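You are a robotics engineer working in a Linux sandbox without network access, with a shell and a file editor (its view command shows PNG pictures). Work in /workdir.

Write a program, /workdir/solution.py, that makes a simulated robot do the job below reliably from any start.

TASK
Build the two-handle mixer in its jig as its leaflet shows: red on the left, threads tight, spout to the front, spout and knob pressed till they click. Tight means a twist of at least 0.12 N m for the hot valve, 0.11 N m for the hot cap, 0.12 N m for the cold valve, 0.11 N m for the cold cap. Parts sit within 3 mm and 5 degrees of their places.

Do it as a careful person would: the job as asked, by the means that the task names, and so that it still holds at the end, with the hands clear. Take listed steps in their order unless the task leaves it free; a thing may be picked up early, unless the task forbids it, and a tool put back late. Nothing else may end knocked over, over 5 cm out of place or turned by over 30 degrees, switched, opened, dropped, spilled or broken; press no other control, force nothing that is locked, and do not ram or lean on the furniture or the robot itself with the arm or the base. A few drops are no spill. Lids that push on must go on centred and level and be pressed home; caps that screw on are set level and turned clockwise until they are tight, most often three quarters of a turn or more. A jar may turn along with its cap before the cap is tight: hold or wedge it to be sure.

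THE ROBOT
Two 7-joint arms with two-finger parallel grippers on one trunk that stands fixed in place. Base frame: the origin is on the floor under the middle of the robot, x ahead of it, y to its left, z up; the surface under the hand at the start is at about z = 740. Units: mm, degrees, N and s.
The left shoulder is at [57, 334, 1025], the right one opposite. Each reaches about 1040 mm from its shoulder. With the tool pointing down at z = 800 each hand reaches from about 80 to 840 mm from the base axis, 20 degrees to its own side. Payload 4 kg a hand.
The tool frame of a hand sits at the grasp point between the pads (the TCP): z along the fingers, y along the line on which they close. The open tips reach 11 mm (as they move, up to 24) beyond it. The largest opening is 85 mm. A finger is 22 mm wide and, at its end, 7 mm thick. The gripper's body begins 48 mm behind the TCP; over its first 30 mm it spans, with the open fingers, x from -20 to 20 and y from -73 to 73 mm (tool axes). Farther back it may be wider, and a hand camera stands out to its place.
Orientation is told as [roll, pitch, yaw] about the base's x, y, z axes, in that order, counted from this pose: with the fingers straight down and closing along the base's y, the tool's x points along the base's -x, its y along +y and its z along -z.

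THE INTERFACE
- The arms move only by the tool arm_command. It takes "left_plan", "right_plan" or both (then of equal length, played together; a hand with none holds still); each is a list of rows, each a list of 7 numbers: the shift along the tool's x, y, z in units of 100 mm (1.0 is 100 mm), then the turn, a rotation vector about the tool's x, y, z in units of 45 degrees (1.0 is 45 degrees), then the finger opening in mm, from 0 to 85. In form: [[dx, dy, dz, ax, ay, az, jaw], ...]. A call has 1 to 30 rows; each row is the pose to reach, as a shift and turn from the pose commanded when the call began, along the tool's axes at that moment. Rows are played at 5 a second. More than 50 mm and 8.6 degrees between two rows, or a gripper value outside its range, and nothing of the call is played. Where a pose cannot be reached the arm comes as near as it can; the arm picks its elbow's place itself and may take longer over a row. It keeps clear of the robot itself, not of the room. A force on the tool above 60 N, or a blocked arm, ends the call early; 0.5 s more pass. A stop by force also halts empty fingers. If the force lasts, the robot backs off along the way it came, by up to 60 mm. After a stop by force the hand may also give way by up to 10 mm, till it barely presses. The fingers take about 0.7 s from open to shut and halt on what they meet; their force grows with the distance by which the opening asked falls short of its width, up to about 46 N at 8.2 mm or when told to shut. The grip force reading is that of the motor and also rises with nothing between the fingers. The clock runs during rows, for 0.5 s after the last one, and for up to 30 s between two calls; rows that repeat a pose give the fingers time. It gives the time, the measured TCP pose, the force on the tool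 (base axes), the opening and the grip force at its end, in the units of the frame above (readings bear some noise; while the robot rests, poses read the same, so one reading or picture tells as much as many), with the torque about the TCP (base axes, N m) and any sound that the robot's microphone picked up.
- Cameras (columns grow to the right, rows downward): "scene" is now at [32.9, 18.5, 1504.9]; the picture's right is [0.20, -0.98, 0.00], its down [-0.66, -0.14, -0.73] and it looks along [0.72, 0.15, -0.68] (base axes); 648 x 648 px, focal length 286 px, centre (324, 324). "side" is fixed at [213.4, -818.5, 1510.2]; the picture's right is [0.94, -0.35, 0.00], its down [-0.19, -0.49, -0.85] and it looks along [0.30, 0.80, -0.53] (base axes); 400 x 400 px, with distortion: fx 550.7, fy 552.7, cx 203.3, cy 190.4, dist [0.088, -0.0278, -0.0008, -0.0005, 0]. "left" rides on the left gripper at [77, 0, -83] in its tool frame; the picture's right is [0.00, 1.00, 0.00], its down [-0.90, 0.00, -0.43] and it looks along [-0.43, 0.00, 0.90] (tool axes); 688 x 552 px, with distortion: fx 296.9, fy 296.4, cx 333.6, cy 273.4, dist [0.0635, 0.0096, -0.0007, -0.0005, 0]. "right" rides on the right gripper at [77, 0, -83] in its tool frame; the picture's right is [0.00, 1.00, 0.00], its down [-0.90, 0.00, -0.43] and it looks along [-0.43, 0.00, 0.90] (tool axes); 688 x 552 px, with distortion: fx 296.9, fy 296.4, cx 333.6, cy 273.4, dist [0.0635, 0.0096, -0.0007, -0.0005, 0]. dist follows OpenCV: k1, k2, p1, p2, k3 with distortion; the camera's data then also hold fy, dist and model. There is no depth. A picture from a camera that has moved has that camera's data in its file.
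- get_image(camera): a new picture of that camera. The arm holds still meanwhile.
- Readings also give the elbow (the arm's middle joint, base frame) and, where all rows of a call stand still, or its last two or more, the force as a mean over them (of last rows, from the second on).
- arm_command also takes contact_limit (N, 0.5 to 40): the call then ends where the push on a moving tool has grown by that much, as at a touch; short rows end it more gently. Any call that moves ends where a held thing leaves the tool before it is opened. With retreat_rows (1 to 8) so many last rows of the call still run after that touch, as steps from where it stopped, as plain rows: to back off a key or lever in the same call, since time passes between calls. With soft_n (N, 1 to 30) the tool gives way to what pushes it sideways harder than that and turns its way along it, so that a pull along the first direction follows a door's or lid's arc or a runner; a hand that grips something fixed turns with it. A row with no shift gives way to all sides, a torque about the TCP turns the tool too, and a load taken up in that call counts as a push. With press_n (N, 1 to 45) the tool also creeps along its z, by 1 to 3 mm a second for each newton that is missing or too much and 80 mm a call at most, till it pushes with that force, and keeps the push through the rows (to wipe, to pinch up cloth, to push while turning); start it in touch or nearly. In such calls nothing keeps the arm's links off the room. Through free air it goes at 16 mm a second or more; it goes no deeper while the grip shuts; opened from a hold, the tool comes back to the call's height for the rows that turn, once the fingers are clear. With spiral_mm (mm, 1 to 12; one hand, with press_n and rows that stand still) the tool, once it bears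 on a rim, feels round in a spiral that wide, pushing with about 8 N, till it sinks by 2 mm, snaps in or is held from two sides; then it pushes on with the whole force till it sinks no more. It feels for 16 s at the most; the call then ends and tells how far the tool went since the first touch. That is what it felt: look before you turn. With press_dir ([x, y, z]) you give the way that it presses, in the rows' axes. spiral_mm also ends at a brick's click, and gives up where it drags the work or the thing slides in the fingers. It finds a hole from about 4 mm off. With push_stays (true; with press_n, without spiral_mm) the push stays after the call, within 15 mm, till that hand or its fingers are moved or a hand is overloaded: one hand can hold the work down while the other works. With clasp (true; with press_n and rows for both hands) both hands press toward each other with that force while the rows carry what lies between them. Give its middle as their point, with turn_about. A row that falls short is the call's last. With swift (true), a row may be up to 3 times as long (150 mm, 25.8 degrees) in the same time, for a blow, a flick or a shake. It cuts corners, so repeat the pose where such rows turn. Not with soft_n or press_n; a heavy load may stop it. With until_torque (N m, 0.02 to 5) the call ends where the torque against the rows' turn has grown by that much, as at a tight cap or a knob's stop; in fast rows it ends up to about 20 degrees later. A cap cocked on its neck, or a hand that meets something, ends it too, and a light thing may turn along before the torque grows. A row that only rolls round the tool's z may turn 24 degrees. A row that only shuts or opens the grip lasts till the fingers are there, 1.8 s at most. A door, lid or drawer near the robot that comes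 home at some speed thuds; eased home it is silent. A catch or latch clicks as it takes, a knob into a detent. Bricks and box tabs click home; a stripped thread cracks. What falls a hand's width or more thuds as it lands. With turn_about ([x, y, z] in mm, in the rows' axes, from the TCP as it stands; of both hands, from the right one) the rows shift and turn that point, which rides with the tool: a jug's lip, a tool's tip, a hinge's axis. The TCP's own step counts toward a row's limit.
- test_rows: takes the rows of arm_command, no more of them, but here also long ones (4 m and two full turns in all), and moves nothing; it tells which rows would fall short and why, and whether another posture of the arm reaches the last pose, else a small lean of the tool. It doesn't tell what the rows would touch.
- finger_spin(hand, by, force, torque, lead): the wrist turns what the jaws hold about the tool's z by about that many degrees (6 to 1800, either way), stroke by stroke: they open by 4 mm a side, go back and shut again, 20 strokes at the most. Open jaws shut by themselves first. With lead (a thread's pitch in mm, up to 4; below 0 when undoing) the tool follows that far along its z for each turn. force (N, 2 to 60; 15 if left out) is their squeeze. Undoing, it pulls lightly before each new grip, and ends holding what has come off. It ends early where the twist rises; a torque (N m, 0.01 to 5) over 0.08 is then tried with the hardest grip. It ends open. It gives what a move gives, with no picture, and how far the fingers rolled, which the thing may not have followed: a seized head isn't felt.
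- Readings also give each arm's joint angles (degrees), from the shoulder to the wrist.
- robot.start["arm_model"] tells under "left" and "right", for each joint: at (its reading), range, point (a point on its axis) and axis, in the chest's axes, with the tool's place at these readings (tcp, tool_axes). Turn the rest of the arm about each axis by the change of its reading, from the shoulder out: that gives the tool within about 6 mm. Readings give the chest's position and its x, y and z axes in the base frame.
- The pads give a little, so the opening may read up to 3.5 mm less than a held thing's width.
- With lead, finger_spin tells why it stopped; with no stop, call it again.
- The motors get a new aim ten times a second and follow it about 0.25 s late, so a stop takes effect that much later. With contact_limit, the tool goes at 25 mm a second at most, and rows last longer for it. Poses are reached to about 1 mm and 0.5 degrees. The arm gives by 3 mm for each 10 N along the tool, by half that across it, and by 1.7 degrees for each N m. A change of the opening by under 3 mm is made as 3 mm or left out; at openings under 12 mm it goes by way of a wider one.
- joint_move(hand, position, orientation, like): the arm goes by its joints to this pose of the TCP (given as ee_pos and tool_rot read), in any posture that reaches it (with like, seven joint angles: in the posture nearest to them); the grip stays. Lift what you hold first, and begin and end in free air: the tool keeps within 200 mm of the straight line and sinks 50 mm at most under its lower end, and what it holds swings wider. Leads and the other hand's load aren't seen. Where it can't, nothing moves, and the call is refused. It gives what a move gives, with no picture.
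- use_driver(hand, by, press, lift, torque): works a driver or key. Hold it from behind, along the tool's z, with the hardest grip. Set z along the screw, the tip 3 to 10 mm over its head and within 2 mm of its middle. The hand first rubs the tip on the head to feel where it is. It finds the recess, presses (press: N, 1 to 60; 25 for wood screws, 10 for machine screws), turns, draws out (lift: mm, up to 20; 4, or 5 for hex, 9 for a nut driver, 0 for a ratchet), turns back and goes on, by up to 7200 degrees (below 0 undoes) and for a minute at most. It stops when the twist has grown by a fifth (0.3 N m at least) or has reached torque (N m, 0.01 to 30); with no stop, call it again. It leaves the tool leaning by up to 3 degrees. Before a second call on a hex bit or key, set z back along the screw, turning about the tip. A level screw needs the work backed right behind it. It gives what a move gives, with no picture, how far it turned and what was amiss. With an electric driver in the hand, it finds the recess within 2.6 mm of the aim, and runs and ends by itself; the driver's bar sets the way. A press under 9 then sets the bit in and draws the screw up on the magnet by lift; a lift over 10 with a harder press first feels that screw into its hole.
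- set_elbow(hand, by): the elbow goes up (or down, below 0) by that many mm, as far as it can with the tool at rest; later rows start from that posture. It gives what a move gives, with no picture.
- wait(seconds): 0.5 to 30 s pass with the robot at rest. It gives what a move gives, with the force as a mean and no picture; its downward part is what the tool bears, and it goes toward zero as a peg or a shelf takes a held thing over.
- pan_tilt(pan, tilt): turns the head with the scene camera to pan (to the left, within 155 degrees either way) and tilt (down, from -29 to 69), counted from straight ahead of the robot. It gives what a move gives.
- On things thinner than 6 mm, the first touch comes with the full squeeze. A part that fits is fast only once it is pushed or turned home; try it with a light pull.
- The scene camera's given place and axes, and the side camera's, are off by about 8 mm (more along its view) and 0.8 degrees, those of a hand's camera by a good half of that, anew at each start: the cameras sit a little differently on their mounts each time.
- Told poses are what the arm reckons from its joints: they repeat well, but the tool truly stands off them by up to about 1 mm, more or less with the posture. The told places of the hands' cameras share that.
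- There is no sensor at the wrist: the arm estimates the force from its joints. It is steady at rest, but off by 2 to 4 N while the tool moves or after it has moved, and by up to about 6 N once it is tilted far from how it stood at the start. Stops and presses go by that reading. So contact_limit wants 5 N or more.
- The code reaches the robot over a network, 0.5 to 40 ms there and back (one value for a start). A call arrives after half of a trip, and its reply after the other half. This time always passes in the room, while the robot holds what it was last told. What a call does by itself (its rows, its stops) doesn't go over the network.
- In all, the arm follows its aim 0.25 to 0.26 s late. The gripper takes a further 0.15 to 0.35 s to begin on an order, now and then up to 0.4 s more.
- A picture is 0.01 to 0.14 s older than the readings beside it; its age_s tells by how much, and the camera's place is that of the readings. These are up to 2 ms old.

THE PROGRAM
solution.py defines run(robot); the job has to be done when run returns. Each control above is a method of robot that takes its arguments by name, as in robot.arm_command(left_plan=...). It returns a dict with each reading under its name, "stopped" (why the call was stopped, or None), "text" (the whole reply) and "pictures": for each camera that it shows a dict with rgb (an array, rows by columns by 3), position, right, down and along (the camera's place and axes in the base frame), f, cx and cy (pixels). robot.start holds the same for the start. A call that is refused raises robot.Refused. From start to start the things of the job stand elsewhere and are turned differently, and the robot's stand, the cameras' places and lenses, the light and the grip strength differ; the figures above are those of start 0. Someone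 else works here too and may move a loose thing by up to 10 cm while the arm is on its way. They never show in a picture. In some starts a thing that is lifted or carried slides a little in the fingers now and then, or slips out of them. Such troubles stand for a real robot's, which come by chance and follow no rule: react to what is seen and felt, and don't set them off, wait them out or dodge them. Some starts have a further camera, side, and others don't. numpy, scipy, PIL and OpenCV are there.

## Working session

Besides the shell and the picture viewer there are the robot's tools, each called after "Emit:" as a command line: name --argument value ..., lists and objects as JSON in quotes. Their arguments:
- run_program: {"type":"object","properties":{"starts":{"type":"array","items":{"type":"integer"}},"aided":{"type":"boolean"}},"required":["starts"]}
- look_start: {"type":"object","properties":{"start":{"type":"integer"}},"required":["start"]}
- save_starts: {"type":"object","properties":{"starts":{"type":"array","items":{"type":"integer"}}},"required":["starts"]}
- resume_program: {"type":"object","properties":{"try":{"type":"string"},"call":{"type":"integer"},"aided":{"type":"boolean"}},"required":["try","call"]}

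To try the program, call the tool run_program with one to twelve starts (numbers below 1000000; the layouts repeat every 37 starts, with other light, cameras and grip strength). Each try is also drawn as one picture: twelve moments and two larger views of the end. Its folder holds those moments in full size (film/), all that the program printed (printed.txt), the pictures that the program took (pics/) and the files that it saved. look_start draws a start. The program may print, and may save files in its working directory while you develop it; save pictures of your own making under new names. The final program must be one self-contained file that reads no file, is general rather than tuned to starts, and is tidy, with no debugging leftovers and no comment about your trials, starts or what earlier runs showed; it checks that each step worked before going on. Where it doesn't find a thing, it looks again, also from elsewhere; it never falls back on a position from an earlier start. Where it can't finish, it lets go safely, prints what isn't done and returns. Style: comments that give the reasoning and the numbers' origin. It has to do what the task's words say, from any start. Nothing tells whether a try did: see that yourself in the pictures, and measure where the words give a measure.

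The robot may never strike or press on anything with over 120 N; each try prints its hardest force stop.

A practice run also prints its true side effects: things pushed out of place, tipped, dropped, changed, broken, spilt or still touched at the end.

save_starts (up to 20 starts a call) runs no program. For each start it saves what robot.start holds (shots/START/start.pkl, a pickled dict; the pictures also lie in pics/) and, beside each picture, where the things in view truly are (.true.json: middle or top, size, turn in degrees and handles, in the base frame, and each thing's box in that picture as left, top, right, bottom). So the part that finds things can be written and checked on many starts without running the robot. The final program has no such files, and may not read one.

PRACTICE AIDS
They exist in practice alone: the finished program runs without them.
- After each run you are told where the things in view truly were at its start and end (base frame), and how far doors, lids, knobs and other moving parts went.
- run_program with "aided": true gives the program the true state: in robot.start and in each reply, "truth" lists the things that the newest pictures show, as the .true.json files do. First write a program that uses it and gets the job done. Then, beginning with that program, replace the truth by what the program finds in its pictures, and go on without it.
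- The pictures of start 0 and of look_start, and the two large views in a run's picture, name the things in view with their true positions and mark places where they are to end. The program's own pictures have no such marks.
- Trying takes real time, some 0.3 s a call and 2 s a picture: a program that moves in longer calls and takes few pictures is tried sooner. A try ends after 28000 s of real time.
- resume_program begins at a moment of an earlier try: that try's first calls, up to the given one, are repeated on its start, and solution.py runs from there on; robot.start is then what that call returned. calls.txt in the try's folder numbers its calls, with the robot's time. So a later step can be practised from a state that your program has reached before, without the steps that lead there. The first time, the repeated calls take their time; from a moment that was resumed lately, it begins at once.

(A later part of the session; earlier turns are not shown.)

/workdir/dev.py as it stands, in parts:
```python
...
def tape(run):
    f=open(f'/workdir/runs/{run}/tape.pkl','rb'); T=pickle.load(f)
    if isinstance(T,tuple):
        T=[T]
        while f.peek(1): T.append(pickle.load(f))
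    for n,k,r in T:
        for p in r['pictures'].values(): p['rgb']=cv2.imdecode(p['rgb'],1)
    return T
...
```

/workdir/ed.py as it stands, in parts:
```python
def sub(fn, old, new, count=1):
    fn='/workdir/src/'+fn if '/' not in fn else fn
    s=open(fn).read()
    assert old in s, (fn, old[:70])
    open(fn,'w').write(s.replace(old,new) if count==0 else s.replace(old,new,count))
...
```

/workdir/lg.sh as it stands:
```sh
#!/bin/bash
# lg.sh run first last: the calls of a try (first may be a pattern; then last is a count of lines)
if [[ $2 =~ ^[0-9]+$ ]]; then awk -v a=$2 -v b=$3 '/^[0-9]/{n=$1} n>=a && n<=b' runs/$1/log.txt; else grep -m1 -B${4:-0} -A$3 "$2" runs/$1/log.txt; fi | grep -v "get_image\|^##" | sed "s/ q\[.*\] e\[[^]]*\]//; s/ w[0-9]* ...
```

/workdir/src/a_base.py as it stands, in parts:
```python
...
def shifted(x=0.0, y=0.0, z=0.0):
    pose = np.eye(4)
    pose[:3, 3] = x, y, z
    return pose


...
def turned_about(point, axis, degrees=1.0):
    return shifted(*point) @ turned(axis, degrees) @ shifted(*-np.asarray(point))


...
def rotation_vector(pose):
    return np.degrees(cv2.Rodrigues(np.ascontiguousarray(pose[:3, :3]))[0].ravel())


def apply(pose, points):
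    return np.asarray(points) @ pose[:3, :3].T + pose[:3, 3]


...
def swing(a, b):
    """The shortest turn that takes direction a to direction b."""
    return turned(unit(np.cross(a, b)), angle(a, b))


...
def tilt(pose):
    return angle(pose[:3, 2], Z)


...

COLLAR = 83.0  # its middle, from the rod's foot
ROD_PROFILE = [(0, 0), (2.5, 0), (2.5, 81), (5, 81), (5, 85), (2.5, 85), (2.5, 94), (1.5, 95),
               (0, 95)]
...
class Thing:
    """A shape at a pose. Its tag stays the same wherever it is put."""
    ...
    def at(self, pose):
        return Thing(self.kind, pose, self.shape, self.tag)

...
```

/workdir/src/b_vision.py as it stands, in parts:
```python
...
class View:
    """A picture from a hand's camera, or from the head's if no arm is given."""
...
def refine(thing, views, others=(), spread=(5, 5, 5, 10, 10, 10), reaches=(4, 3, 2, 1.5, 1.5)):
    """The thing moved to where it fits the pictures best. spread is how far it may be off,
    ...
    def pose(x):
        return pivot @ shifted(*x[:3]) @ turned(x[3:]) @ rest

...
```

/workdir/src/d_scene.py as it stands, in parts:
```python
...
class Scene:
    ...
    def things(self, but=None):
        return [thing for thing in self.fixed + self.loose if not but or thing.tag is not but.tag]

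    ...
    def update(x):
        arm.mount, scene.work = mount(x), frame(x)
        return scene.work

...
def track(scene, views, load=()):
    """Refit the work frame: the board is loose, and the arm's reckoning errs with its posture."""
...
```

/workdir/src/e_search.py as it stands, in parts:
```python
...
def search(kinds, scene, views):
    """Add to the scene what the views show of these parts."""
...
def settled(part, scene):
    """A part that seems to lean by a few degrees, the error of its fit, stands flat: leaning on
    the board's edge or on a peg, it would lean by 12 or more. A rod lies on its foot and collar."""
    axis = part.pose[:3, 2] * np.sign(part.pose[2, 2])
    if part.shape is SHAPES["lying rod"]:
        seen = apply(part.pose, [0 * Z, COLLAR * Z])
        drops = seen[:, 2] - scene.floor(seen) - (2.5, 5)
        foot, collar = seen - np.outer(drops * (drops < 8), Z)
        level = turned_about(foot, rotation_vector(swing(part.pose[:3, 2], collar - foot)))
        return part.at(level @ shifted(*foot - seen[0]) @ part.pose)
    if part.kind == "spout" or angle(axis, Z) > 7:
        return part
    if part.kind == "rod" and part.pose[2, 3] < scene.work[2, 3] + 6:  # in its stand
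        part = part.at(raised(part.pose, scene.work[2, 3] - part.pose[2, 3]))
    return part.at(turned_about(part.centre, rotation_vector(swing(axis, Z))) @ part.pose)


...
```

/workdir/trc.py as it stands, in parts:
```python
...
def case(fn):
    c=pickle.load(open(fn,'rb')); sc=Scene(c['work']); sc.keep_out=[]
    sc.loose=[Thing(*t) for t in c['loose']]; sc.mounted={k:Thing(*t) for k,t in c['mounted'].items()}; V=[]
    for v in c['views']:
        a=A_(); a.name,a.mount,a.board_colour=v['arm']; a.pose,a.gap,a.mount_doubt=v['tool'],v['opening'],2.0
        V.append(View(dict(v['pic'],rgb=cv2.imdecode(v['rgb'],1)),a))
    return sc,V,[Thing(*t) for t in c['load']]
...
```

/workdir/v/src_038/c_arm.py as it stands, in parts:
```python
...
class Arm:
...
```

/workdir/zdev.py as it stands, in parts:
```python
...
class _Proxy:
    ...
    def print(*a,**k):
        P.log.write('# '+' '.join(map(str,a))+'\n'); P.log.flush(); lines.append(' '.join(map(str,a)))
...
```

```bash
cd /workdir; cp v/src_038/a_base.py src/a_base.py; sed -i 's/\[0 \* Z, COLLAR \* Z\]/[0 * Z, 83 * Z]/' src/e_search.py; diff v/src_038/e_search.py src/e_search.py; cat t72.py trc.py t61.py; sed -n 1,60p dev.py; ls v/tr | sed 's/_[0-9]*.pkl//' | sort | uniq -c
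```

```text
222c222
<     if part.kind in ("rod", "spout") or angle(axis, Z) > 7:
---
>     if part.kind == "spout" or angle(axis, Z) > 7:
223a224,225
>     if part.kind == "rod" and part.pose[2, 3] < scene.work[2, 3] + 6:  # in its stand
>         part = part.at(raised(part.pose, scene.work[2, 3] - part.pose[2, 3]))
# replay and dump the state at each track()
import sys,pickle
from rp2 import replay
run=sys.argv[1]; stop=int(sys.argv[2])
def hook(G):
    np=G['np']; t0=G['track']; cv2=G['cv2']; out=[]
    def look(self):
        r=self.call("get_image",camera=self.name); v=G['View'](r["pictures"][self.name],self); v.n=self.robot.n-1; v.pic={k:x for k,x in r["pictures"][self.name].items() if k!='rgb'}; return v
    G['Arm'].look=look
    def plain(t): return (t.kind,t.pose)
    def pv(v): return dict(pic=v.pic,rgb=cv2.imencode('.png',v.rgb)[1],tool=v.tool,opening=v.opening,n=v.n,arm=(v.arm.name,v.arm.mount,v.arm.board_colour))
    def track(scene,views,load=()):
        pickle.dump(dict(work=scene.work,loose=[plain(t) for t in scene.loose],mounted={k:plain(t) for k,t in scene.mounted.items()},load=[plain(t) for t in load],views=[pv(v) for v in views]),open(f'/workdir/v/tr/{run}_{views[-1].n:04d}.pkl','wb'))
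        if views[-1].n>stop: raise SystemExit('enough')
        t0(scene,views,load)
    G['track']=track
replay(run,hook)
from dev import *
class A_: pass
def case(fn):
    c=pickle.load(open(fn,'rb')); sc=Scene(c['work']); sc.keep_out=[]
    sc.loose=[Thing(*t) for t in c['loose']]; sc.mounted={k:Thing(*t) for k,t in c['mounted'].items()}; V=[]
    for v in c['views']:
        a=A_(); a.name,a.mount,a.board_colour=v['arm']; a.pose,a.gap,a.mount_doubt=v['tool'],v['opening'],2.0
        V.append(View(dict(v['pic'],rgb=cv2.imdecode(v['rgb'],1)),a))
    return sc,V,[Thing(*t) for t in c['load']]
def fit(sc,V,load,things):
    f=t=0
    for th in things:
        others=[o for o in sc.things()+load if o.tag is not th.tag]
        for v in V:
            p,uv,n,l=v.outline(th,others)
            if len(p):
                o,c=v.nearest_edges(uv,n,2.0); f+=l@(c*np.exp(-np.minimum((o/1.3)**2,9))); t+=l.sum()
    return round(f/max(t,40),2),int(t)
if __name__=='__main__':
    for fn in sorted(glob.glob('v/tr/*.pkl')):
        sc,V,load=case(fn); w=sc.work; track(sc,V,load); B=sc.placed(sc.board)
        w2=sc.work; a=fit(sc,V,load,sc.placed(*sc.fixtures.values())),fit(sc,V,load,B)
        sc.work=w@shifted(-12,9,0); track(sc,V,load); b=fit(sc,V,load,sc.placed(*sc.fixtures.values())),fit(sc,V,load,sc.placed(sc.board))
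        print(fn[9:-4],len(V),[t.kind for t in load],a,b[0][0],b[1][0],np.round((w2-w)[:2,3],1))
import pickle,sys,glob,re
def wrap(a,p): return (a+p/2)%p-p/2
for run in sorted(glob.glob('runs/03[01]_start*')) if len(sys.argv)<2 else sorted(glob.glob(f'runs/{sys.argv[1]}_start*')):
    f=open(run+'/tape.pkl','rb'); H={1:[],-1:[]}; n=0; hub=None
    while f.peek(1):
        name,kw,r=pickle.load(f); T=r.get('truth') or []
        for t in T:
            if t['name']=='tap body': hub=t['centre']
        if name=='get_image' and hub:
          for t in T:
            if t['name']=='cross handle' and 854<t['centre'][2]<858:
                s=1 if t['centre'][1]>hub[1] else -1
                cap=[c for c in T if c['name'].endswith('cap') and abs(c['centre'][1]-t['centre'][1])<5 and c['centre'][2]>870]
                e=(round(wrap(t['yaw'],90)),'' if not cap else 'c' if cap[0]['centre'][2]>875.5 else 'T')
                if not H[s] or H[s][-1][1:]!=e: H[s].append((n,*e))
        n+=1
    log=open(run+'/log.txt').read()
    for s,w in ((1,'hot'),(-1,'cold')):
        m=[round(wrap(float(x),90),1) for x in re.findall(rf'# measure {w} handle .*? yaw (\S+)',log)]
        print(run[5:].replace('_start',':'),w[0],m,' '.join(f'{y}{c}' for n,y,c in H[s]))
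import pickle,glob,json,sys,time
for f in sorted(glob.glob('/workdir/src/[a-h]_*.py')): exec(compile(open(f).read(),f,'exec'))
np.set_printoptions(precision=2,suppress=True,linewidth=170,legacy='1.25')
def tape(run):
    f=open(f'/workdir/runs/{run}/tape.pkl','rb'); T=pickle.load(f)
    if isinstance(T,tuple):
        T=[T]
        while f.peek(1): T.append(pickle.load(f))
    for n,k,r in T:
        for p in r['pictures'].values(): p['rgb']=cv2.imdecode(p['rgb'],1)
    return T
def tapeviews(run):
    T=tape(run); readings=dict(T[0][2]); arms={n:Arm(None,readings,n) for n in('left','right')}; V=[]; truth=[]
    for i,(n,k,r) in enumerate(T):
        readings.update(r)
        if n in('get_image','dev') and k['camera'] in arms:
            v=View(r['pictures'][k['camera']],arms[k['camera']]); v.n=i; v.truth=r.get('truth'); V.append(v)
    return T,arms,V
def overlay(v,things,sc=3,half=None,others=(),centre=None,col=(0,255,0)):
    c=v.project(things[0].centre if centre is None else centre)
    if half is None: half=int(things[0].shape.radius*297/np.linalg.norm(things[0].centre-v.camera[:3,3])*1.15)+6
    if sc>20: sc=sc/(2*half)
    M=np.array([[-sc,0,sc*(c[0]+half)],[0,-sc,sc*(c[1]+half)]]); n=int(round(2*half*sc))
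    im=cv2.warpAffine(v.rgb,M,(n,n),flags=cv2.INTER_CUBIC)
    for t in things:
        P,uv,nr,L=v.outline(t,[o for o in others if o.tag is not t.tag])
        for q in uv@M[:,:2].T+M[:,2]: cv2.circle(im,(int(q[0]*16),int(q[1]*16)),10,col,-1,cv2.LINE_AA,4)
    return im
def full(v,things=(),col=(0,255,0)):
    im=v.rgb.copy()
    for t in things:
        for q in v.outline(t)[1]: cv2.circle(im,(int(q[0]*16),int(q[1]*16)),4,col,-1,cv2.LINE_AA,4)
    return np.ascontiguousarray(im[::-1,::-1])
def sheet(ims,fn='/workdir/v/a.png',W=1600):
    x=y=h=w=0; pos=[]
    for im in ims:
        if x and x+im.shape[1]>W: x=0;y+=h;h=0
        pos.append((x,y)); x+=im.shape[1]; h=max(h,im.shape[0]); w=max(w,x)
    o=np.zeros((y+h,w,3),np.uint8)
    for im,(a,b) in zip(ims,pos): o[b:b+im.shape[0],a:a+im.shape[1]]=im
    cv2.imwrite(fn,o[...,::-1])
def label(im,s):
    for i,l in enumerate(str(s).split('\n')): cv2.putText(im,l,(2,12+13*i),0,0.42,(255,255,0),1,cv2.LINE_AA)
    return im
def half(im,f=0.5): return cv2.resize(im,None,fx=f,fy=f,interpolation=cv2.INTER_AREA)
NAMES={'bell shroud':'shroud','cross handle':'handle','spout ring':'ring','waste rod':'rod','rod knob':'knob','swan spout':'spout','hot valve':'hot valve','cold valve':'cold valve','hot cap':'hot cap','cold cap':'cold cap'}
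def alltruth(T):
    out=[]
    for n,k,r in T:
        for t in r.get('truth') or []:
            if t['name'] in NAMES and not any(o['name']==t['name'] and np.linalg.norm(np.subtract(o['centre'],t['centre']))<20 for o in out): out.append(t)
    return out
def near(V,c,n=4,dmax=450):
    vs=[v for v in V if v.shows(np.array([c],float),20).all() and np.linalg.norm(v.camera[:3,3]-c)<dmax]
    return sorted(vs,key=lambda v:np.linalg.norm(v.camera[:3,3]-c))[:n]
def fit_truth(t,V,others):
    kind=NAMES[t['name']]; sh=SHAPES[kind]; c=np.array(t['centre']); vs=near(V,c)
    if kind=='spout': P=[shifted(*c)@shifted(0,-46,-84)@turned(Z,90)@turned(Y,3)]
    elif t['tilt']<4: P=[shifted(*c)@turned(Z,t['yaw']+d)@shifted(*-sh.centre) for d in (0,30)]
    else: P=[shifted(*c)@turned(Z,a)@turned(Y,t['tilt'])@turned(Z,b)@shifted(*-sh.centre) for a in range(0,360,12) for b in ((0,30) if 'valve' in kind else (0,))]
     31 038_start21
      1 038_start21.truth
     32 038_start35
      1 038_start35.truth
     31 038_start6
      1 038_start6.truth
     34 038_start66
      1 038_start66.truth
     32 041_start111
      1 041_start111.truth
     22 041_start116
      1 041_start116.truth
     32 041_start118
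      1 041_start118.truth
     34 041_start125
      1 041_start125.truth
     33 041_start132
      1 041_start132.truth
     32 041_start143
      1 041_start143.truth
```

```bash
cd /workdir; cat > t75.py <<'E'
# rod in its stand: estimators against the truth
from trc import *
import os,re
def pics(run,ns):
    f=open(f'runs/{run}/tape.pkl','rb'); n=0; out={}; R={}
    while f.peek(1) and n<=max(ns):
        nm,k,r=pickle.load(f); R.update(r)
        if n in ns: out[n]=(k['camera'],dict(R))
        n+=1
    return out
def views(run,ns):
    M={}
    for fn in sorted(glob.glob(f'v/tr/{run}_*.pkl')):
        for v in pickle.load(open(fn,'rb'))['views']: M[v['arm'][0]]=v['arm']
    V=[]
    for n,(cam,R) in pics(run,ns).items():
        a=Arm(None,R,cam); _,a.mount,a.board_colour=M[cam]; a.mount_doubt=2.0
        p=dict(R['pictures'][cam]); p['rgb']=cv2.imdecode(p['rgb'],1); v=View(p,a); v.truth=R['truth']; v.n=n; V.append(v)
    return V
if __name__=='__main__':
  for run in sorted({os.path.basename(f).rsplit('_',1)[0] for f in glob.glob('v/tr/*.pkl')}):
    L=open(f'runs/{run}/log.txt').read().split('\n'); i=next(k for k,l in enumerate(L) if l.startswith('# plan rod True'))
    g=lambda ls:[int(l.split()[0]) for l in ls if "get_image" in l]
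    ns=g(L[:i])[-2:]+g(L[i:])[:1]; V=views(run,ns)
    fn=[f for f in sorted(glob.glob(f'v/tr/{run}_*.pkl')) if int(f[-8:-4])>ns[-1]][0]
    sc,W,load=case(fn); track(sc,W,load); others=sc.things()
    t=next(t for t in V[-1].truth if t['name']=='waste rod'); hub=next(t for v in V+W[:0] for t in v.truth if t['name']=='tap board')['centre']
    true=np.array(t['centre'])+sc.work[:3,3]-[hub[0]-40,hub[1],750]
    rod=Thing('rod',shifted(*true[:2],sc.work[2,3]))
    raw=refine(refine(rod,V[:2],others,(3,3,2,8,8,8)),V,others,(2,)*6,(3,2,1.5)); s=settled(raw,sc)
    s2=refine(s,V,others,(2,2,0.05,0.05,0.05,1),(2,1.5,1.5))
    c=lambda r:(apply(r.pose,83*Z)-true)[:2]
    print(run,'raw z',round(raw.pose[2,3]-sc.work[2,3],1),'tilt',round(tilt(raw.pose),1),'collar',c(raw),'snap',c(s),'refit',c(s2),flush=True)
E
python t75.py
```

```text
038_start21 raw z 0.5 tilt 0.5 collar [ 1.07 -1.22] snap [ 1.24 -0.95] refit [ 1.05 -1.22]
038_start35 raw z 0.6 tilt 0.7 collar [ 0.64 -0.25] snap [0.5  0.17] refit [ 0.69 -0.3 ]
038_start6 raw z 1.0 tilt 1.5 collar [-0.23  0.64] snap [-0.25 -0.31] refit [-0.25  0.3 ]
038_start66 raw z 1.8 tilt 2.0 collar [-0.45  0.54] snap [0.51 1.31] refit [-0.24  0.54]
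041_start111 raw z 0.2 tilt 0.7 collar [-0.53 -0.25] snap [-0.35 -0.63] refit [-0.47 -0.21]
041_start116 raw z 1.1 tilt 1.7 collar [-0.42  1.03] snap [-0.41  2.08] refit [-0.58  1.04]
041_start118 raw z -2.0 tilt 1.2 collar [1.11 0.59] snap [1.5  1.21] refit [1.06 0.63]
041_start125 raw z 0.0 tilt 0.6 collar [-0.74  0.36] snap [-0.38  0.3 ] refit [-0.7   0.34]
041_start132 raw z 2.8 tilt 0.5 collar [-0.45  0.35] snap [-0.35  0.65] refit [-0.51  0.17]
041_start143 raw z 2.5 tilt 0.9 collar [0.44 0.08] snap [ 0.04 -0.34] refit [-0.14  0.07]
```

```bash
cd /workdir; for r in 041_start116 041_start125 038_start66 041_start118; do echo == $r; ./lg.sh $r "plan cold handle True" 26 0 | cut -c1-150; done 2>&1 | grep -v "^--" | head -130
```

```text
== 041_start116
# plan cold handle True right 3.2 [ 723.6 -109.8 760.8] 0 lean 10 10
249 R c4 [716.6,-116.9,816.8] [-0.2,10.0,-134.6] F[-0.3,-0.9,0.1] T0.17 g48.5 
# before 0.54 [-0. 0. 0.1]
251 R c1 [718.7,-114.7,799.9] [-0.1,10.0,-135.4] F[-1.2,1.1,0.3] T0.0 g48.5 
252 R c3 feel [721.7,-112.6,778.6] [-0.1,10.0,-135.4] F[-0.3,-1.0,-0.3] T0.15 g48.5 
253 R c1 [721.4,-112.1,779.3] [0.0,9.9,-135.4] F[-0.8,-0.6,2.1] T0.06 g32.5 
254 R c3 [720.9,-112.6,813.1] [-0.1,9.9,-135.4] F[0.9,-1.6,-1.1] T0.01 g32.5 
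255 R c10 [696.3,-2.9,912.9] [0.0,9.9,-135.3] F[-1.2,-1.4,-2.4] T0.02 g32.5 
257 R c1 [695.3,-5.0,911.8] [0.0,10.0,-135.0] F[-0.7,-1.0,-0.1] T0.09 g32.5 
258 R c4 feel [696.0,-3.1,881.4] [-0.2,10.1,-135.1] F[1.2,0.9,0.9] T0.26 g32.5 ['row 4 : touch
259 R c1 feel [696.0,-3.1,881.3] [-0.2,10.1,-135.1] F[1.4,1.1,1.3] T0.26 g32.5 ['row 1 : touch
# lower 6.9
260 R c1 [696.0,-3.1,881.3] [0.1,10.0,-134.9] F[0.8,1.6,0.5] T0.18 g33.2 
261 R c1 [696.5,-3.6,880.9] [0.1,10.1,-134.9] F[2.2,0.9,0.3] T0.16 g36.5 
262 R c1 [696.7,-5.2,881.4] [0.2,10.2,-135.0] F[2.1,0.3,0.0] T0.05 g40.5 
263 R c1 [695.8,-4.3,881.4] [0.2,10.2,-135.0] F[0.6,-1.3,0.7] T0.11 g65.2 
264 R c3 [690.8,-9.5,920.5] [0.2,10.2,-135.0] F[0.1,-1.1,0.9] T0.1 g65.2 
# measure cold handle -1.7 0.44 off [-0. 0.1] yaw 2.5 [698.6 49. ]
266 R c9 [681.1,-11.8,927.8] [-10.6,10.8,161.4] F[0.3,-0.4,-0.3] T0.01 g85.2 
268 R c17 [681.2,-11.8,927.7] [14.8,0.0,-62.3] F[-0.9,-0.4,0.4] T0.07 g85.2 
# measure cold handle -0.2 0.41 off [0. 0.] yaw 2.5 [699.2 49.5]
270 R c17 [339.1,-430.8,990.7] [-0.1,0.1,179.8] F[-1.4,-0.8,0.3] T0.11 g85.2 
== 041_start125
# plan cold handle True right 3.1 [ 724.6 -160.2 760.6] 0 lean 5 5
278 R c10 [720.5,-163.6,818.6] [-0.1,5.0,-133.6] F[-0.2,1.4,-2.1] T0.1 g48.4 
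# before 0.46 [0. 0.1 0.1]
280 R c1 [722.0,-162.3,800.4] [0.1,5.1,-134.4] F[-0.7,1.7,-0.6] T0.13 g48.4 
281 R c3 feel [724.0,-161.6,778.3] [0.1,5.1,-134.4] F[-0.2,1.5,0.5] T-0.01 g48.4 
282 R c1 [723.8,-161.6,779.2] [0.1,5.0,-134.4] F[-0.6,1.1,2.6] T-0.01 g32.3 
283 R c3 [723.3,-160.9,812.7] [0.0,5.0,-134.4] F[0.3,2.1,-2.7] T0.05 g32.3 
284 R c10 [696.2,-51.8,913.9] [-0.2,5.0,-134.9] F[-0.8,0.4,-4.5] T-0.03 g32.3 
286 R c1 [698.7,-53.1,912.3] [-0.1,5.1,-134.9] F[-0.5,2.0,-2.0] T-0.01 g32.3 
287 R c4 feel [698.3,-52.0,875.1] [-0.2,5.2,-134.9] F[-0.8,2.9,2.2] T0.12 g32.3 
# lower 0.6
288 R c1 [698.3,-52.0,875.1] [-0.2,5.1,-134.8] F[0.4,3.7,-0.4] T0.11 g32.3 
289 R c1 [698.6,-52.1,875.0] [0.0,5.3,-135.3] F[-0.9,3.2,-2.5] T-0.05 g32.8 
290 R c1 [698.7,-52.2,874.6] [0.3,5.0,-135.3] F[-0.8,4.1,-2.6] T0.06 g36.4 
291 R c1 [698.8,-52.2,874.1] [0.3,4.9,-135.3] F[0.5,3.6,-3.5] T0.06 g40.5 
292 R c1 [699.0,-52.7,874.9] [-0.1,5.0,-135.0] F[-0.6,1.7,-2.4] T0.09 g65.7 
293 R c3 [695.8,-54.6,915.2] [0.0,5.0,-135.0] F[-1.5,2.6,-2.3] T0.03 g65.7 
# measure cold handle 0.5 0.45 off [-0.1 0. ] yaw 1.6 [699.2 0.1]
295 R c14 [337.9,-428.3,990.9] [0.3,0.3,179.7] F[-0.5,2.8,-1.0] T-0.06 g65.7 
296 L c12 [557.7,295.4,808.7] [0.1,-0.4,85.2] F[1.7,1.2,1.5] T0.04 g85.3 
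298 L c23 [557.0,295.4,808.9] [0.3,0.1,-94.5] F[-0.9,1.9,1.7] T0.04 g85.3 
# plan hot cap True left 2.9 [556. 292.9 749.4] 0 lean 10 10
== 038_start66
# plan cold handle True right 3.3 [ 744.8 -205.1 759.9] 0 lean 10 10
293 R c22 [738.8,-196.5,817.2] [0.1,10.3,126.7] F[-0.3,1.5,0.7] T-0.09 g48.3 
# before 0.55 [ 0.1 0.1 -0.2]
295 R c1 [740.6,-198.3,799.4] [0.1,10.2,126.7] F[-0.4,1.4,0.0] T-0.14 g48.3 
296 R c3 feel [743.1,-202.2,777.2] [0.1,10.2,126.7] F[-1.4,1.0,0.4] T-0.07 g48.3 
297 R c1 [743.6,-201.1,779.2] [-0.3,9.7,126.7] F[-0.7,0.4,3.8] T-0.15 g32.3 
298 R c3 [743.4,-202.0,811.5] [-0.1,9.8,126.6] F[-0.2,0.8,-0.9] T-0.11 g32.3 
299 R c20 [699.7,-52.5,914.5] [-0.1,10.3,-134.8] F[-0.2,1.2,-1.1] T-0.01 g32.3 
301 R c1 [699.1,-53.7,912.4] [0.0,10.4,-134.9] F[-0.5,1.2,-1.0] T-0.05 g32.3 
302 R c4 feel [698.0,-54.1,891.8] [-0.1,9.6,-134.8] F[-1.1,1.1,-0.8] T-0.1 g32.3 ['row 4 : touch
303 R c2 feel [698.5,-53.5,881.0] [0.0,9.6,-135.3] F[-2.9,1.0,1.4] T-0.11 g32.3 ['row 2 : touch
304 R c1 feel [698.5,-53.6,880.9] [-0.2,9.7,-134.8] F[-2.9,-1.1,1.5] T0.07 g32.3 ['row 1 : touch
# lower 5.4
305 R c1 [698.5,-53.6,880.8] [0.1,9.9,-135.3] F[-4.6,0.2,-0.1] T0.08 g33.3 
306 R c1 [698.7,-53.8,880.0] [0.1,9.9,-135.2] F[-4.4,0.5,-1.4] T-0.04 g36.5 
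307 R c1 [699.5,-54.3,880.5] [0.1,9.8,-135.2] F[-4.0,1.0,-1.1] T-0.06 g40.3 
308 R c1 [699.6,-53.5,880.9] [0.1,10.1,-135.0] F[0.6,0.0,-1.4] T-0.08 g65.6 
309 R c3 [694.2,-58.5,919.2] [0.1,10.1,-135.0] F[0.0,0.3,-0.6] T-0.04 g65.6 
# measure cold handle 0.8 0.4 off [-0.1 0.1] yaw 1.8 [700.9 0.1]
311 R c13 [338.1,-428.7,987.1] [-0.3,0.5,179.5] F[-1.8,-0.3,-0.2] T-0.12 g65.6 
312 L c13 [560.4,228.7,805.4] [0.1,-0.1,77.8] F[-0.5,-0.6,-0.1] T-0.2 g85.1 
314 L c23 [559.6,229.9,806.8] [0.2,-0.1,-101.8] F[-1.6,-0.1,1.3] T0.07 g85.1 
== 041_start118
# plan cold handle True left 3.8 [739.3 -52.1 760.3] 0 lean 15 15
216 L c12 [725.4,-45.3,818.7] [-0.3,14.9,150.8] F[-0.7,-1.0,-0.3] T-0.15 g48.4 
# before 0.54 [-0.1 -0.1 0.1]
218 L c1 [729.1,-46.7,800.3] [-0.2,14.8,150.8] F[-1.9,0.1,0.3] T-0.06 g48.4 
219 L c3 feel [734.1,-49.5,778.5] [-0.2,14.8,150.8] F[-0.8,0.2,0.3] T0.03 g48.4 
220 L c1 [734.0,-49.2,780.9] [0.2,15.2,150.9] F[-2.0,-0.1,3.2] T-0.13 g32.0 
221 L c3 [733.7,-48.9,813.4] [0.2,14.9,150.9] F[-2.5,-0.9,-2.1] T0.0 g32.0 
222 L c12 [696.4,105.1,915.5] [-0.2,15.0,134.9] F[-1.1,-0.6,-1.9] T0.05 g32.0 
224 L c1 [695.8,104.8,913.4] [-0.2,15.0,134.9] F[-0.8,0.8,-0.6] T-0.03 g32.0 
225 L c4 feel [696.1,103.3,883.8] [-0.1,15.0,134.8] F[-1.3,-2.5,1.8] T0.03 g32.0 ['row 4 : touch
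226 L c1 feel [696.1,103.3,883.6] [-0.1,15.0,134.8] F[-1.8,-2.7,1.7] T0.06 g32.0 ['row 1 : touch
# lower 7.1
227 L c1 [695.6,103.4,884.1] [0.0,15.0,134.7] F[0.2,-3.6,0.3] T-0.09 g32.8 
228 L c1 [696.5,104.3,883.9] [0.0,15.2,135.0] F[-0.1,-2.6,-1.4] T-0.08 g36.0 
229 L c1 [696.3,105.2,883.5] [0.0,15.2,135.1] F[-0.2,-2.2,-0.3] T0.02 g40.0 
230 L c1 [696.1,104.8,883.4] [0.0,15.2,135.0] F[-1.7,-0.2,-0.1] T-0.07 g65.2 
231 L c3 [688.3,111.9,922.3] [0.0,15.2,135.1] F[0.1,-2.1,-0.7] T-0.32 g65.2 
# measure cold handle 1.8 0.48 off [-0. 0.] yaw -0.1 [699.7 151.2]
233 L c10 [562.9,380.3,805.2] [0.2,0.4,96.2] F[-3.2,-1.4,-0.3] T0.09 g85.2 
235 L c23 [563.4,380.1,806.2] [0.1,0.0,-83.9] F[-1.8,0.4,-0.3] T-0.02 g85.2 
# plan hot cap True left 3.7 [564.1 379.7 747.7] 0 lean 20 20
237 L c14 [576.8,382.2,806.6] [0.0,-20.0,-172.5] F[-1.4,-1.5,-1.2] T-0.16 g34.4 
```

```bash
cd /workdir; cat > /tmp/p.py <<'E'
from ed import *
sub('a_base.py','ROD_PROFILE = [','COLLAR = 83.0  # its middle, from the rod\'s foot\nROD_PROFILE = [')
sub('e_search.py','[0 * Z, 83 * Z]','[0 * Z, COLLAR * Z]')
sub('e_search.py','''    return part.at(turned_about(part.centre, rotation_vector(swing(axis, Z))) @ part.pose)''','''    surest = apply(part.pose, COLLAR * Z) if part.kind == "rod" else part.centre
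    return part.at(turned_about(surest, rotation_vector(swing(axis, Z))) @ part.pose)''')
E
python /tmp/p.py
cat > t76.py <<'E'
# handle: truth in the hand over the seat, and after release
import pickle,sys,glob,re
def wrap(a,p): return (a+p/2)%p-p/2
for run in sorted(sum((glob.glob(f'runs/{b}_start*') for b in sys.argv[1:]),[])):
    try: L=open(run+'/log.txt').read().split('\n')
    except: continue
    f=open(run+'/tape.pkl','rb'); P={}; n=0; R={}
    while f.peek(1) and n<420:
        name,kw,r=pickle.load(f); R.update(r)
        if name=='get_image' and kw['camera']!='scene': P[n]=(r.get('truth') or [],R[kw['camera']+'_ee_pos'],R[kw['camera']+'_tool_rot'])
        n+=1
    for i,l in enumerate(L):
        m=re.match(r'# plan (\w+) handle True (\w+) .* lean (\d+) (\d+)',l)
        if not m: continue
        j=next((k for k in range(i+1,len(L)) if L[k].startswith(('# measure','# hot','# cold'))),None)
        if j is None or not L[j].startswith('# measure'): continue
        ns=[int(x.split()[0]) for x in L[i:j] if 'get_image' in x]
        low=[x.split()[1:3] for x in L[i:j] if x.startswith(('#   lower','#   spiral'))]
        o=[]
        for n in ns:
            if n not in P: continue
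            T,p,rot=P[n]; t=min((t for t in T if t['name']=='cross handle'),key=lambda t:sum((a-b)**2 for a,b in zip(t['centre'][:2],p)),default=None)
            if t: o.append(f"{wrap(t['yaw'],90):.0f}/{wrap(rot[2]-45,90):.1f}(t{t['tilt']})")
        k=next(k for k in range(i,j) if L[k].startswith('#   lower'))
        F=re.search(r'F(\S+)',L[k+1]).group(1); g=re.search(r' g(\S+)',L[k-1]).group(1); yaw=re.findall(r'\[([^\]]*)\]',L[k-1])[1]
        print(run[5:].replace('_start',':'),m[1][0],m[2][0],m[4],yaw,'g',g,' '.join(o),[x[0][0]+x[1] for x in low],F)
E
python t76.py 034 036 038 041
```

```text
Traceback (most recent call last):
  File "/workdir/t76.py", line 7, in <module>
    f=open(run+'/tape.pkl','rb'); P={}; n=0; R={}
FileNotFoundError: [Errno 2] No such file or directory: 'runs/034_start10/tape.pkl'
```

```bash
cd /workdir; ls runs/*/tape.pkl | tr '\n' ' '; df -h . | tail -1; sed -i "s/^    try: L=open(run+'\/log.txt').read().split('\\\\n')/    try: L=open(run+'\/log.txt').read().split('\\\\n'); open(run+'\/tape.pkl')/" t76.py; python t76.py 036 038 041
```

```text
runs/017_start0/tape.pkl runs/018_start1/tape.pkl runs/018_start11/tape.pkl runs/018_start13/tape.pkl runs/018_start25/tape.pkl runs/018_start26/tape.pkl runs/018_start3/tape.pkl runs/018_start32/tape.pkl runs/018_start5/tape.pkl runs/018_start6/tape.pkl runs/018_start7/tape.pkl runs/021_start25/tape.pkl runs/022_start6/tape.pkl runs/030_start4/tape.pkl runs/036_start25/tape.pkl runs/036_start26/tape.pkl runs/036_start27/tape.pkl runs/036_start28/tape.pkl runs/036_start29/tape.pkl runs/036_start30/tape.pkl runs/036_start31/tape.pkl runs/036_start33/tape.pkl runs/036_start34/tape.pkl runs/038_start15/tape.pkl runs/038_start21/tape.pkl runs/038_start3/tape.pkl runs/038_start34/tape.pkl runs/038_start35/tape.pkl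 runs/038_start36/tape.pkl runs/038_start6/tape.pkl runs/038_start66/tape.pkl runs/038_start70/tape.pkl runs/041_start111/tape.pkl runs/041_start113/tape.pkl runs/041_start116/tape.pkl runs/041_start118/tape.pkl runs/041_start124/tape.pkl runs/041_start125/tape.pkl runs/041_start128/tape.pkl runs/041_start132/tape.pkl runs/041_start143/tape.pkl runs/042_start116/tape.pkl /dev/vda        252G  6.8G   75G   9% /
036:25 h l 15 -0.6,15.1,135.2 g 32.5 -39/-41.0(t0) 0/0.2(t10) -6/0.0(t0) ['l12.9'] [0.8,1.4,0.0]
036:25 h l 5 0.3,4.9,-134.9 g 32.5 -6/-6.4(t0) 0/0.0(t2) -1/-0.1(t0) ['l-0.3'] [4.5,-0.3,3.4]
036:25 c r 15 0.4,15.0,-135.2 g 32.5 -32/-31.1(t0) 0/0.2(t3) -2/-0.3(t0) ['l3.8'] [3.1,1.7,4.7]
036:25 c l 10 -0.1,10.0,135.1 g 32.8 -2/-1.4(t0) 0/0.1(t3) 0/0.0(t0) ['l1.4'] [-2.3,0.2,1.4]
036:26 h l 0 0.1,-0.1,135.3 g 32.0 39/37.7(t0) 0/0.2(t0) -1/-0.3(t0) ['l0.6'] [-0.2,-0.9,0.9]
036:26 c r 0 0.3,0.2,134.7 g 32.0 -32/-31.3(t0) 0/0.2(t0) 0/-0.3(t0) ['l-0.8'] [-2.1,-1.8,0.6]
036:26 c r 0 0.1,0.0,-134.7 g 32.0 0/-0.9(t0) 0/0.3(t0) 0/0.1(t0) ['l-0.6'] [-0.5,-1.8,0.7]
036:27 h l 15 0.1,15.1,135.1 g 32.0 -42/-41.1(t0) 0/0.0(t5) 1/0.0(t0) ['l6.2'] [3.1,-0.7,2.5]
036:27 h r 0 -0.2,0.1,-135.2 g 32.0 1/-0.3(t0) 0/-0.3(t0) -1/-0.2(t0) ['l0.9'] [-0.1,1.5,0.8]
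036:27 c r 0 0.0,0.0,134.9 g 32.0 3/2.2(t0) 0/0.3(t0) 0/-0.2(t0) ['l0.7'] [-1.0,1.3,-1.4]
036:27 c r 0 -0.2,0.1,-135.0 g 32.0 0/0.8(t0) 0/-0.1(t0) 0/0.0(t0) ['l0.9'] [1.2,0.1,-0.7]
036:28 h l 0 -0.1,0.1,134.8 g 32.0 0/1.5(t0) 0/-0.3(t0) 1/-0.3(t0) ['l0.0'] [-3.0,0.3,0.9]
036:28 c r 10 0.1,10.3,-135.3 g 32.0 -1/-0.3(t0) 0/-0.3(t1) 0/-0.3(t0) ['l1.6'] [1.1,-1.3,0.2]
036:28 c l 0 0.1,-0.1,134.9 g 32.0 0/0.9(t0) 0/-0.1(t0) 2/-0.2(t0) ['l0.4'] [-2.5,1.6,2.3]
036:29 h l 5 0.0,5.1,135.0 g 32.5 0/-1.4(t0) 0/-0.1(t2) 0/0.0(t0) ['l-0.0'] [1.5,0.3,4.5]
036:29 c r 5 0.1,5.0,-134.7 g 32.0 -10/-8.7(t0) 0/-0.1(t3) 3/0.4(t0) ['l-0.7'] [-1.9,0.1,2.3]
036:29 c l 15 -0.2,15.1,135.0 g 33.2 3/3.9(t0) 0/-0.1(t3) -1/0.1(t0) ['l3.7'] [-0.8,2.7,4.1]
036:30 h l 0 0.1,0.1,135.0 g 31.9 26/24.5(t0) 0/-0.1(t0) 0/0.1(t0) ['l0.5'] [-1.4,0.4,-1.5]
036:30 h l 0 -0.1,-0.2,45.1 g 31.9 0/-1.1(t0) 0/0.1(t0) 0/0.2(t0) ['l0.5'] [1.3,0.4,-1.9]
036:30 c r 0 0.0,0.2,134.8 g 31.9 26/24.9(t0) 0/0.2(t0) -1/0.2(t0) ['l0.9'] [-2.9,-0.5,1.1]
036:30 c l 0 0.0,-0.1,-135.1 g 31.9 -1/-1.4(t0) 0/-0.1(t0) 0/-0.1(t0) ['l-0.1'] [-1.9,0.2,-0.4]
036:31 h l 0 -0.2,-0.1,134.7 g 32.6 0/0.4(t0) 0/0.2(t0) -4/-0.2(t0) ['l0.6'] [-0.9,0.9,-0.8]
036:31 h l 0 -0.2,0.1,45.0 g 32.6 -4/-5.8(t0) 0/0.0(t0) -2/0.0(t0) ['l0.9'] [-2.2,0.9,-0.4]
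036:31 c r 0 -0.1,0.1,135.0 g 32.6 10/7.6(t0) 0/0.0(t0) -1/-0.5(t0) ['l0.5'] [-1.1,0.0,2.3]
036:31 c r 0 0.2,0.2,-135.0 g 32.6 -1/-0.6(t0) 0/-0.1(t0) -1/0.0(t0) ['l1.2'] [-2.5,0.8,1.7]
036:33 h l 0 -0.1,-0.1,135.2 g 32.4 0/2.0(t0) 0/0.1(t0) -2/0.2(t0) ['l0.5'] [0.6,0.2,-1.6]
036:33 c r 5 -0.2,5.1,-134.9 g 32.4 0/0.1(t0) 0/0.2(t2) -1/-0.3(t0) ['l-0.7'] [-1.8,0.4,1.1]
036:33 c l 5 0.2,5.3,135.2 g 32.4 -1/-1.1(t0) 0/-0.3(t2) -1/0.2(t0) ['l0.5'] [-1.2,-0.6,2.7]
038:15 h l 5 -0.1,5.1,135.1 g 31.9 0/1.8(t0) 0/0.1(t3) 0/0.2(t0) ['l-0.1'] [-1.0,1.0,1.8]
038:15 c r 10 0.0,9.8,-135.1 g 32.3 20/20.1(t0) 0/-0.1(t4) 1/-0.1(t0) ['l3.7'] [-4.3,-1.1,2.3]
038:21 h l 0 0.0,0.0,134.9 g 32.0 0/0.0(t0) 0/-0.2(t0) 0/-0.1(t0) ['l1.0'] [0.4,0.5,1.5]
038:21 c r 5 0.1,5.1,-135.0 g 32.0 0/-0.1(t0) 0/0.0(t3) -1/0.0(t0) ['l-0.7'] [0.5,0.5,1.5]
038:3 h l 0 -0.2,0.2,134.8 g 32.0 1/0.6(t0) 0/0.3(t0) 0/-0.2(t0) ['l0.8'] [0.2,0.6,2.9]
038:3 c r 15 0.0,14.8,-135.1 g 32.5 5/4.2(t0) 0/0.4(t6) 0/-0.1(t0) ['l7.9'] [0.4,-0.1,0.3]
038:34 h l 5 -0.2,5.0,134.8 g 31.9 5/4.3(t0) 0/0.2(t3) 0/-0.1(t0) ['l1.2'] [1.4,0.4,0.6]
038:34 c r 5 0.0,5.0,-135.4 g 31.9 37/36.6(t0) 0/0.1(t5) 1/0.1(t0) ['l5.6'] [-1.3,0.9,-0.3]
038:35 h l 0 -0.3,0.2,134.7 g 32.0 -28/-28.3(t0) 0/-0.3(t0) 1/-0.3(t0) ['l0.4'] [-1.3,0.4,1.9]
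038:35 c r 0 -0.2,0.1,134.8 g 32.0 0/-0.9(t0) 0/0.3(t0) 0/-0.2(t0) ['l0.4'] [-1.4,0.4,2.5]
038:36 h l 0 -0.4,-0.2,135.2 g 32.0 40/41.3(t0) 0/0.2(t4) 0/0.1(t0) ['l3.3'] [-3.2,4.3,3.4]
038:36 c r 5 0.0,5.1,-135.1 g 32.5 0/0.3(t0) 0/-0.1(t2) 0/-0.1(t3) ['l18.8', 's4.1'] [0.5,1.1,1.1]
038:6 h l 0 -0.3,0.1,135.3 g 31.9 -1/-0.3(t0) 0/-0.3(t4) 0/0.2(t0) ['l3.9'] [-2.9,1.4,3.1]
038:6 c r 0 -0.2,0.2,134.9 g 31.9 -12/-13.6(t0) 0/-0.1(t0) 1/-0.1(t0) ['l0.2'] [0.0,-0.3,1.7]
038:66 h l 5 -0.3,5.0,135.2 g 32.3 0/-0.1(t0) 0/0.1(t2) -3/0.2(t0) ['l0.5'] [-2.0,1.7,4.4]
038:66 h l 15 -0.2,15.0,-135.1 g 32.0 -3/-2.6(t0) 0/0.3(t3) 0/-0.1(t0) ['l2.0'] [-4.0,4.1,1.9]
038:66 c r 10 -0.2,9.7,-134.8 g 32.3 -10/-8.3(t0) 0/0.2(t6) 4/0.0(t0) ['l5.4'] [-4.6,0.2,-0.1]
038:70 h l 0 -0.1,0.0,134.8 g 31.9 0/0.6(t0) 0/-0.2(t0) 0/-0.2(t0) ['l0.4'] [1.9,0.3,1.9]
038:70 c r 5 0.2,5.2,-135.0 g 32.5 0/-0.3(t0) 0/0.0(t3) 1/0.1(t0) ['l1.5'] [-1.4,0.0,5.1]
041:111 h l 0 0.0,0.0,135.0 g 32.0 -21/-20.2(t0) 0/-0.1(t0) 1/0.0(t0) ['l0.4'] [-0.7,-1.2,2.3]
041:111 c l 5 0.0,5.2,135.0 g 32.0 0/1.0(t0) 0/0.0(t3) 1/-0.1(t0) ['l18.3', 's0.2'] [2.5,-2.0,1.7]
041:113 h l 0 -0.1,0.2,134.9 g 31.9 0/-1.1(t0) 0/-0.1(t0) 0/0.0(t0) ['l0.8'] [1.1,4.0,2.5]
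041:113 c l 0 -0.2,0.2,134.9 g 31.9 39/38.8(t0) 0/0.2(t0) 1/0.0(t0) ['l1.0'] [-1.1,1.8,1.7]
041:116 h l 5 0.0,4.9,134.8 g 32.0 0/1.1(t0) 0/-0.2(t5) -1/-0.2(t0) ['l8.3'] [1.1,-3.0,0.6]
041:116 c r 10 -0.2,10.1,-135.1 g 32.5 0/0.4(t0) 0/-0.3(t5) 5/0.0(t0) ['l6.9'] [0.8,1.6,0.5]
041:118 h l 0 -0.1,0.3,135.0 g 32.0 17/18.4(t0) 0/-0.1(t0) -1/0.0(t0) ['l0.6'] [-0.9,-2.1,0.8]
041:118 c l 15 -0.1,15.0,134.8 g 32.0 16/15.8(t0) 0/-0.1(t5) -3/0.1(t0) ['l7.1'] [0.2,-3.6,0.3]
041:124 h l 5 -0.1,5.3,134.7 g 31.9 33/34.1(t0) 0/0.2(t2) -1/-0.3(t0) ['l0.8'] [-1.4,-1.6,2.9]
041:124 c r 10 0.0,10.1,-134.9 g 31.9 0/1.9(t0) 0/0.1(t1) 1/0.1(t0) ['l1.4'] [-2.4,-1.0,1.4]
041:125 h l 5 -0.1,5.3,134.8 g 32.3 8/9.6(t0) 0/-0.3(t0) 2/-0.3(t0) ['l2.7'] [2.2,0.6,4.8]
041:125 h l 15 0.3,15.2,-134.9 g 32.1 2/0.3(t0) 0/-0.1(t2) -1/0.1(t0) ['l1.1'] [2.4,5.3,1.2]
041:125 c r 5 -0.2,5.2,-134.9 g 32.3 0/1.4(t0) 0/0.1(t2) 4/0.0(t0) ['l0.6'] [0.4,3.7,-0.4]
041:128 h l 5 -0.1,5.0,135.2 g 32.4 -11/-12.0(t0) 0/0.1(t2) 0/0.1(t0) ['l0.5'] [2.2,1.0,4.2]
041:128 c r 10 0.3,9.8,-135.1 g 32.1 0/-0.2(t0) 0/0.0(t7) 0/-0.1(t0) ['l6.9'] [-0.9,-0.9,-1.5]
041:132 h l 0 0.1,0.2,135.0 g 32.1 0/-1.7(t0) 0/-0.1(t0) -1/-0.1(t0) ['l0.7'] [0.6,-2.0,1.3]
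041:132 c r 5 0.0,4.8,-134.9 g 32.3 0/-0.7(t0) 0/0.0(t2) 2/0.2(t0) ['l-0.3'] [3.8,5.1,1.7]
041:143 h l 5 0.1,5.2,134.7 g 32.0 0/-0.3(t0) 0/0.1(t3) 1/-0.4(t0) ['l-1.2'] [-0.9,-0.4,1.8]
041:143 c r 5 0.2,4.9,-135.0 g 32.0 -17/-18.4(t0) 0/0.0(t3) -1/-0.1(t0) ['l0.5'] [-0.4,-1.7,3.7]
```

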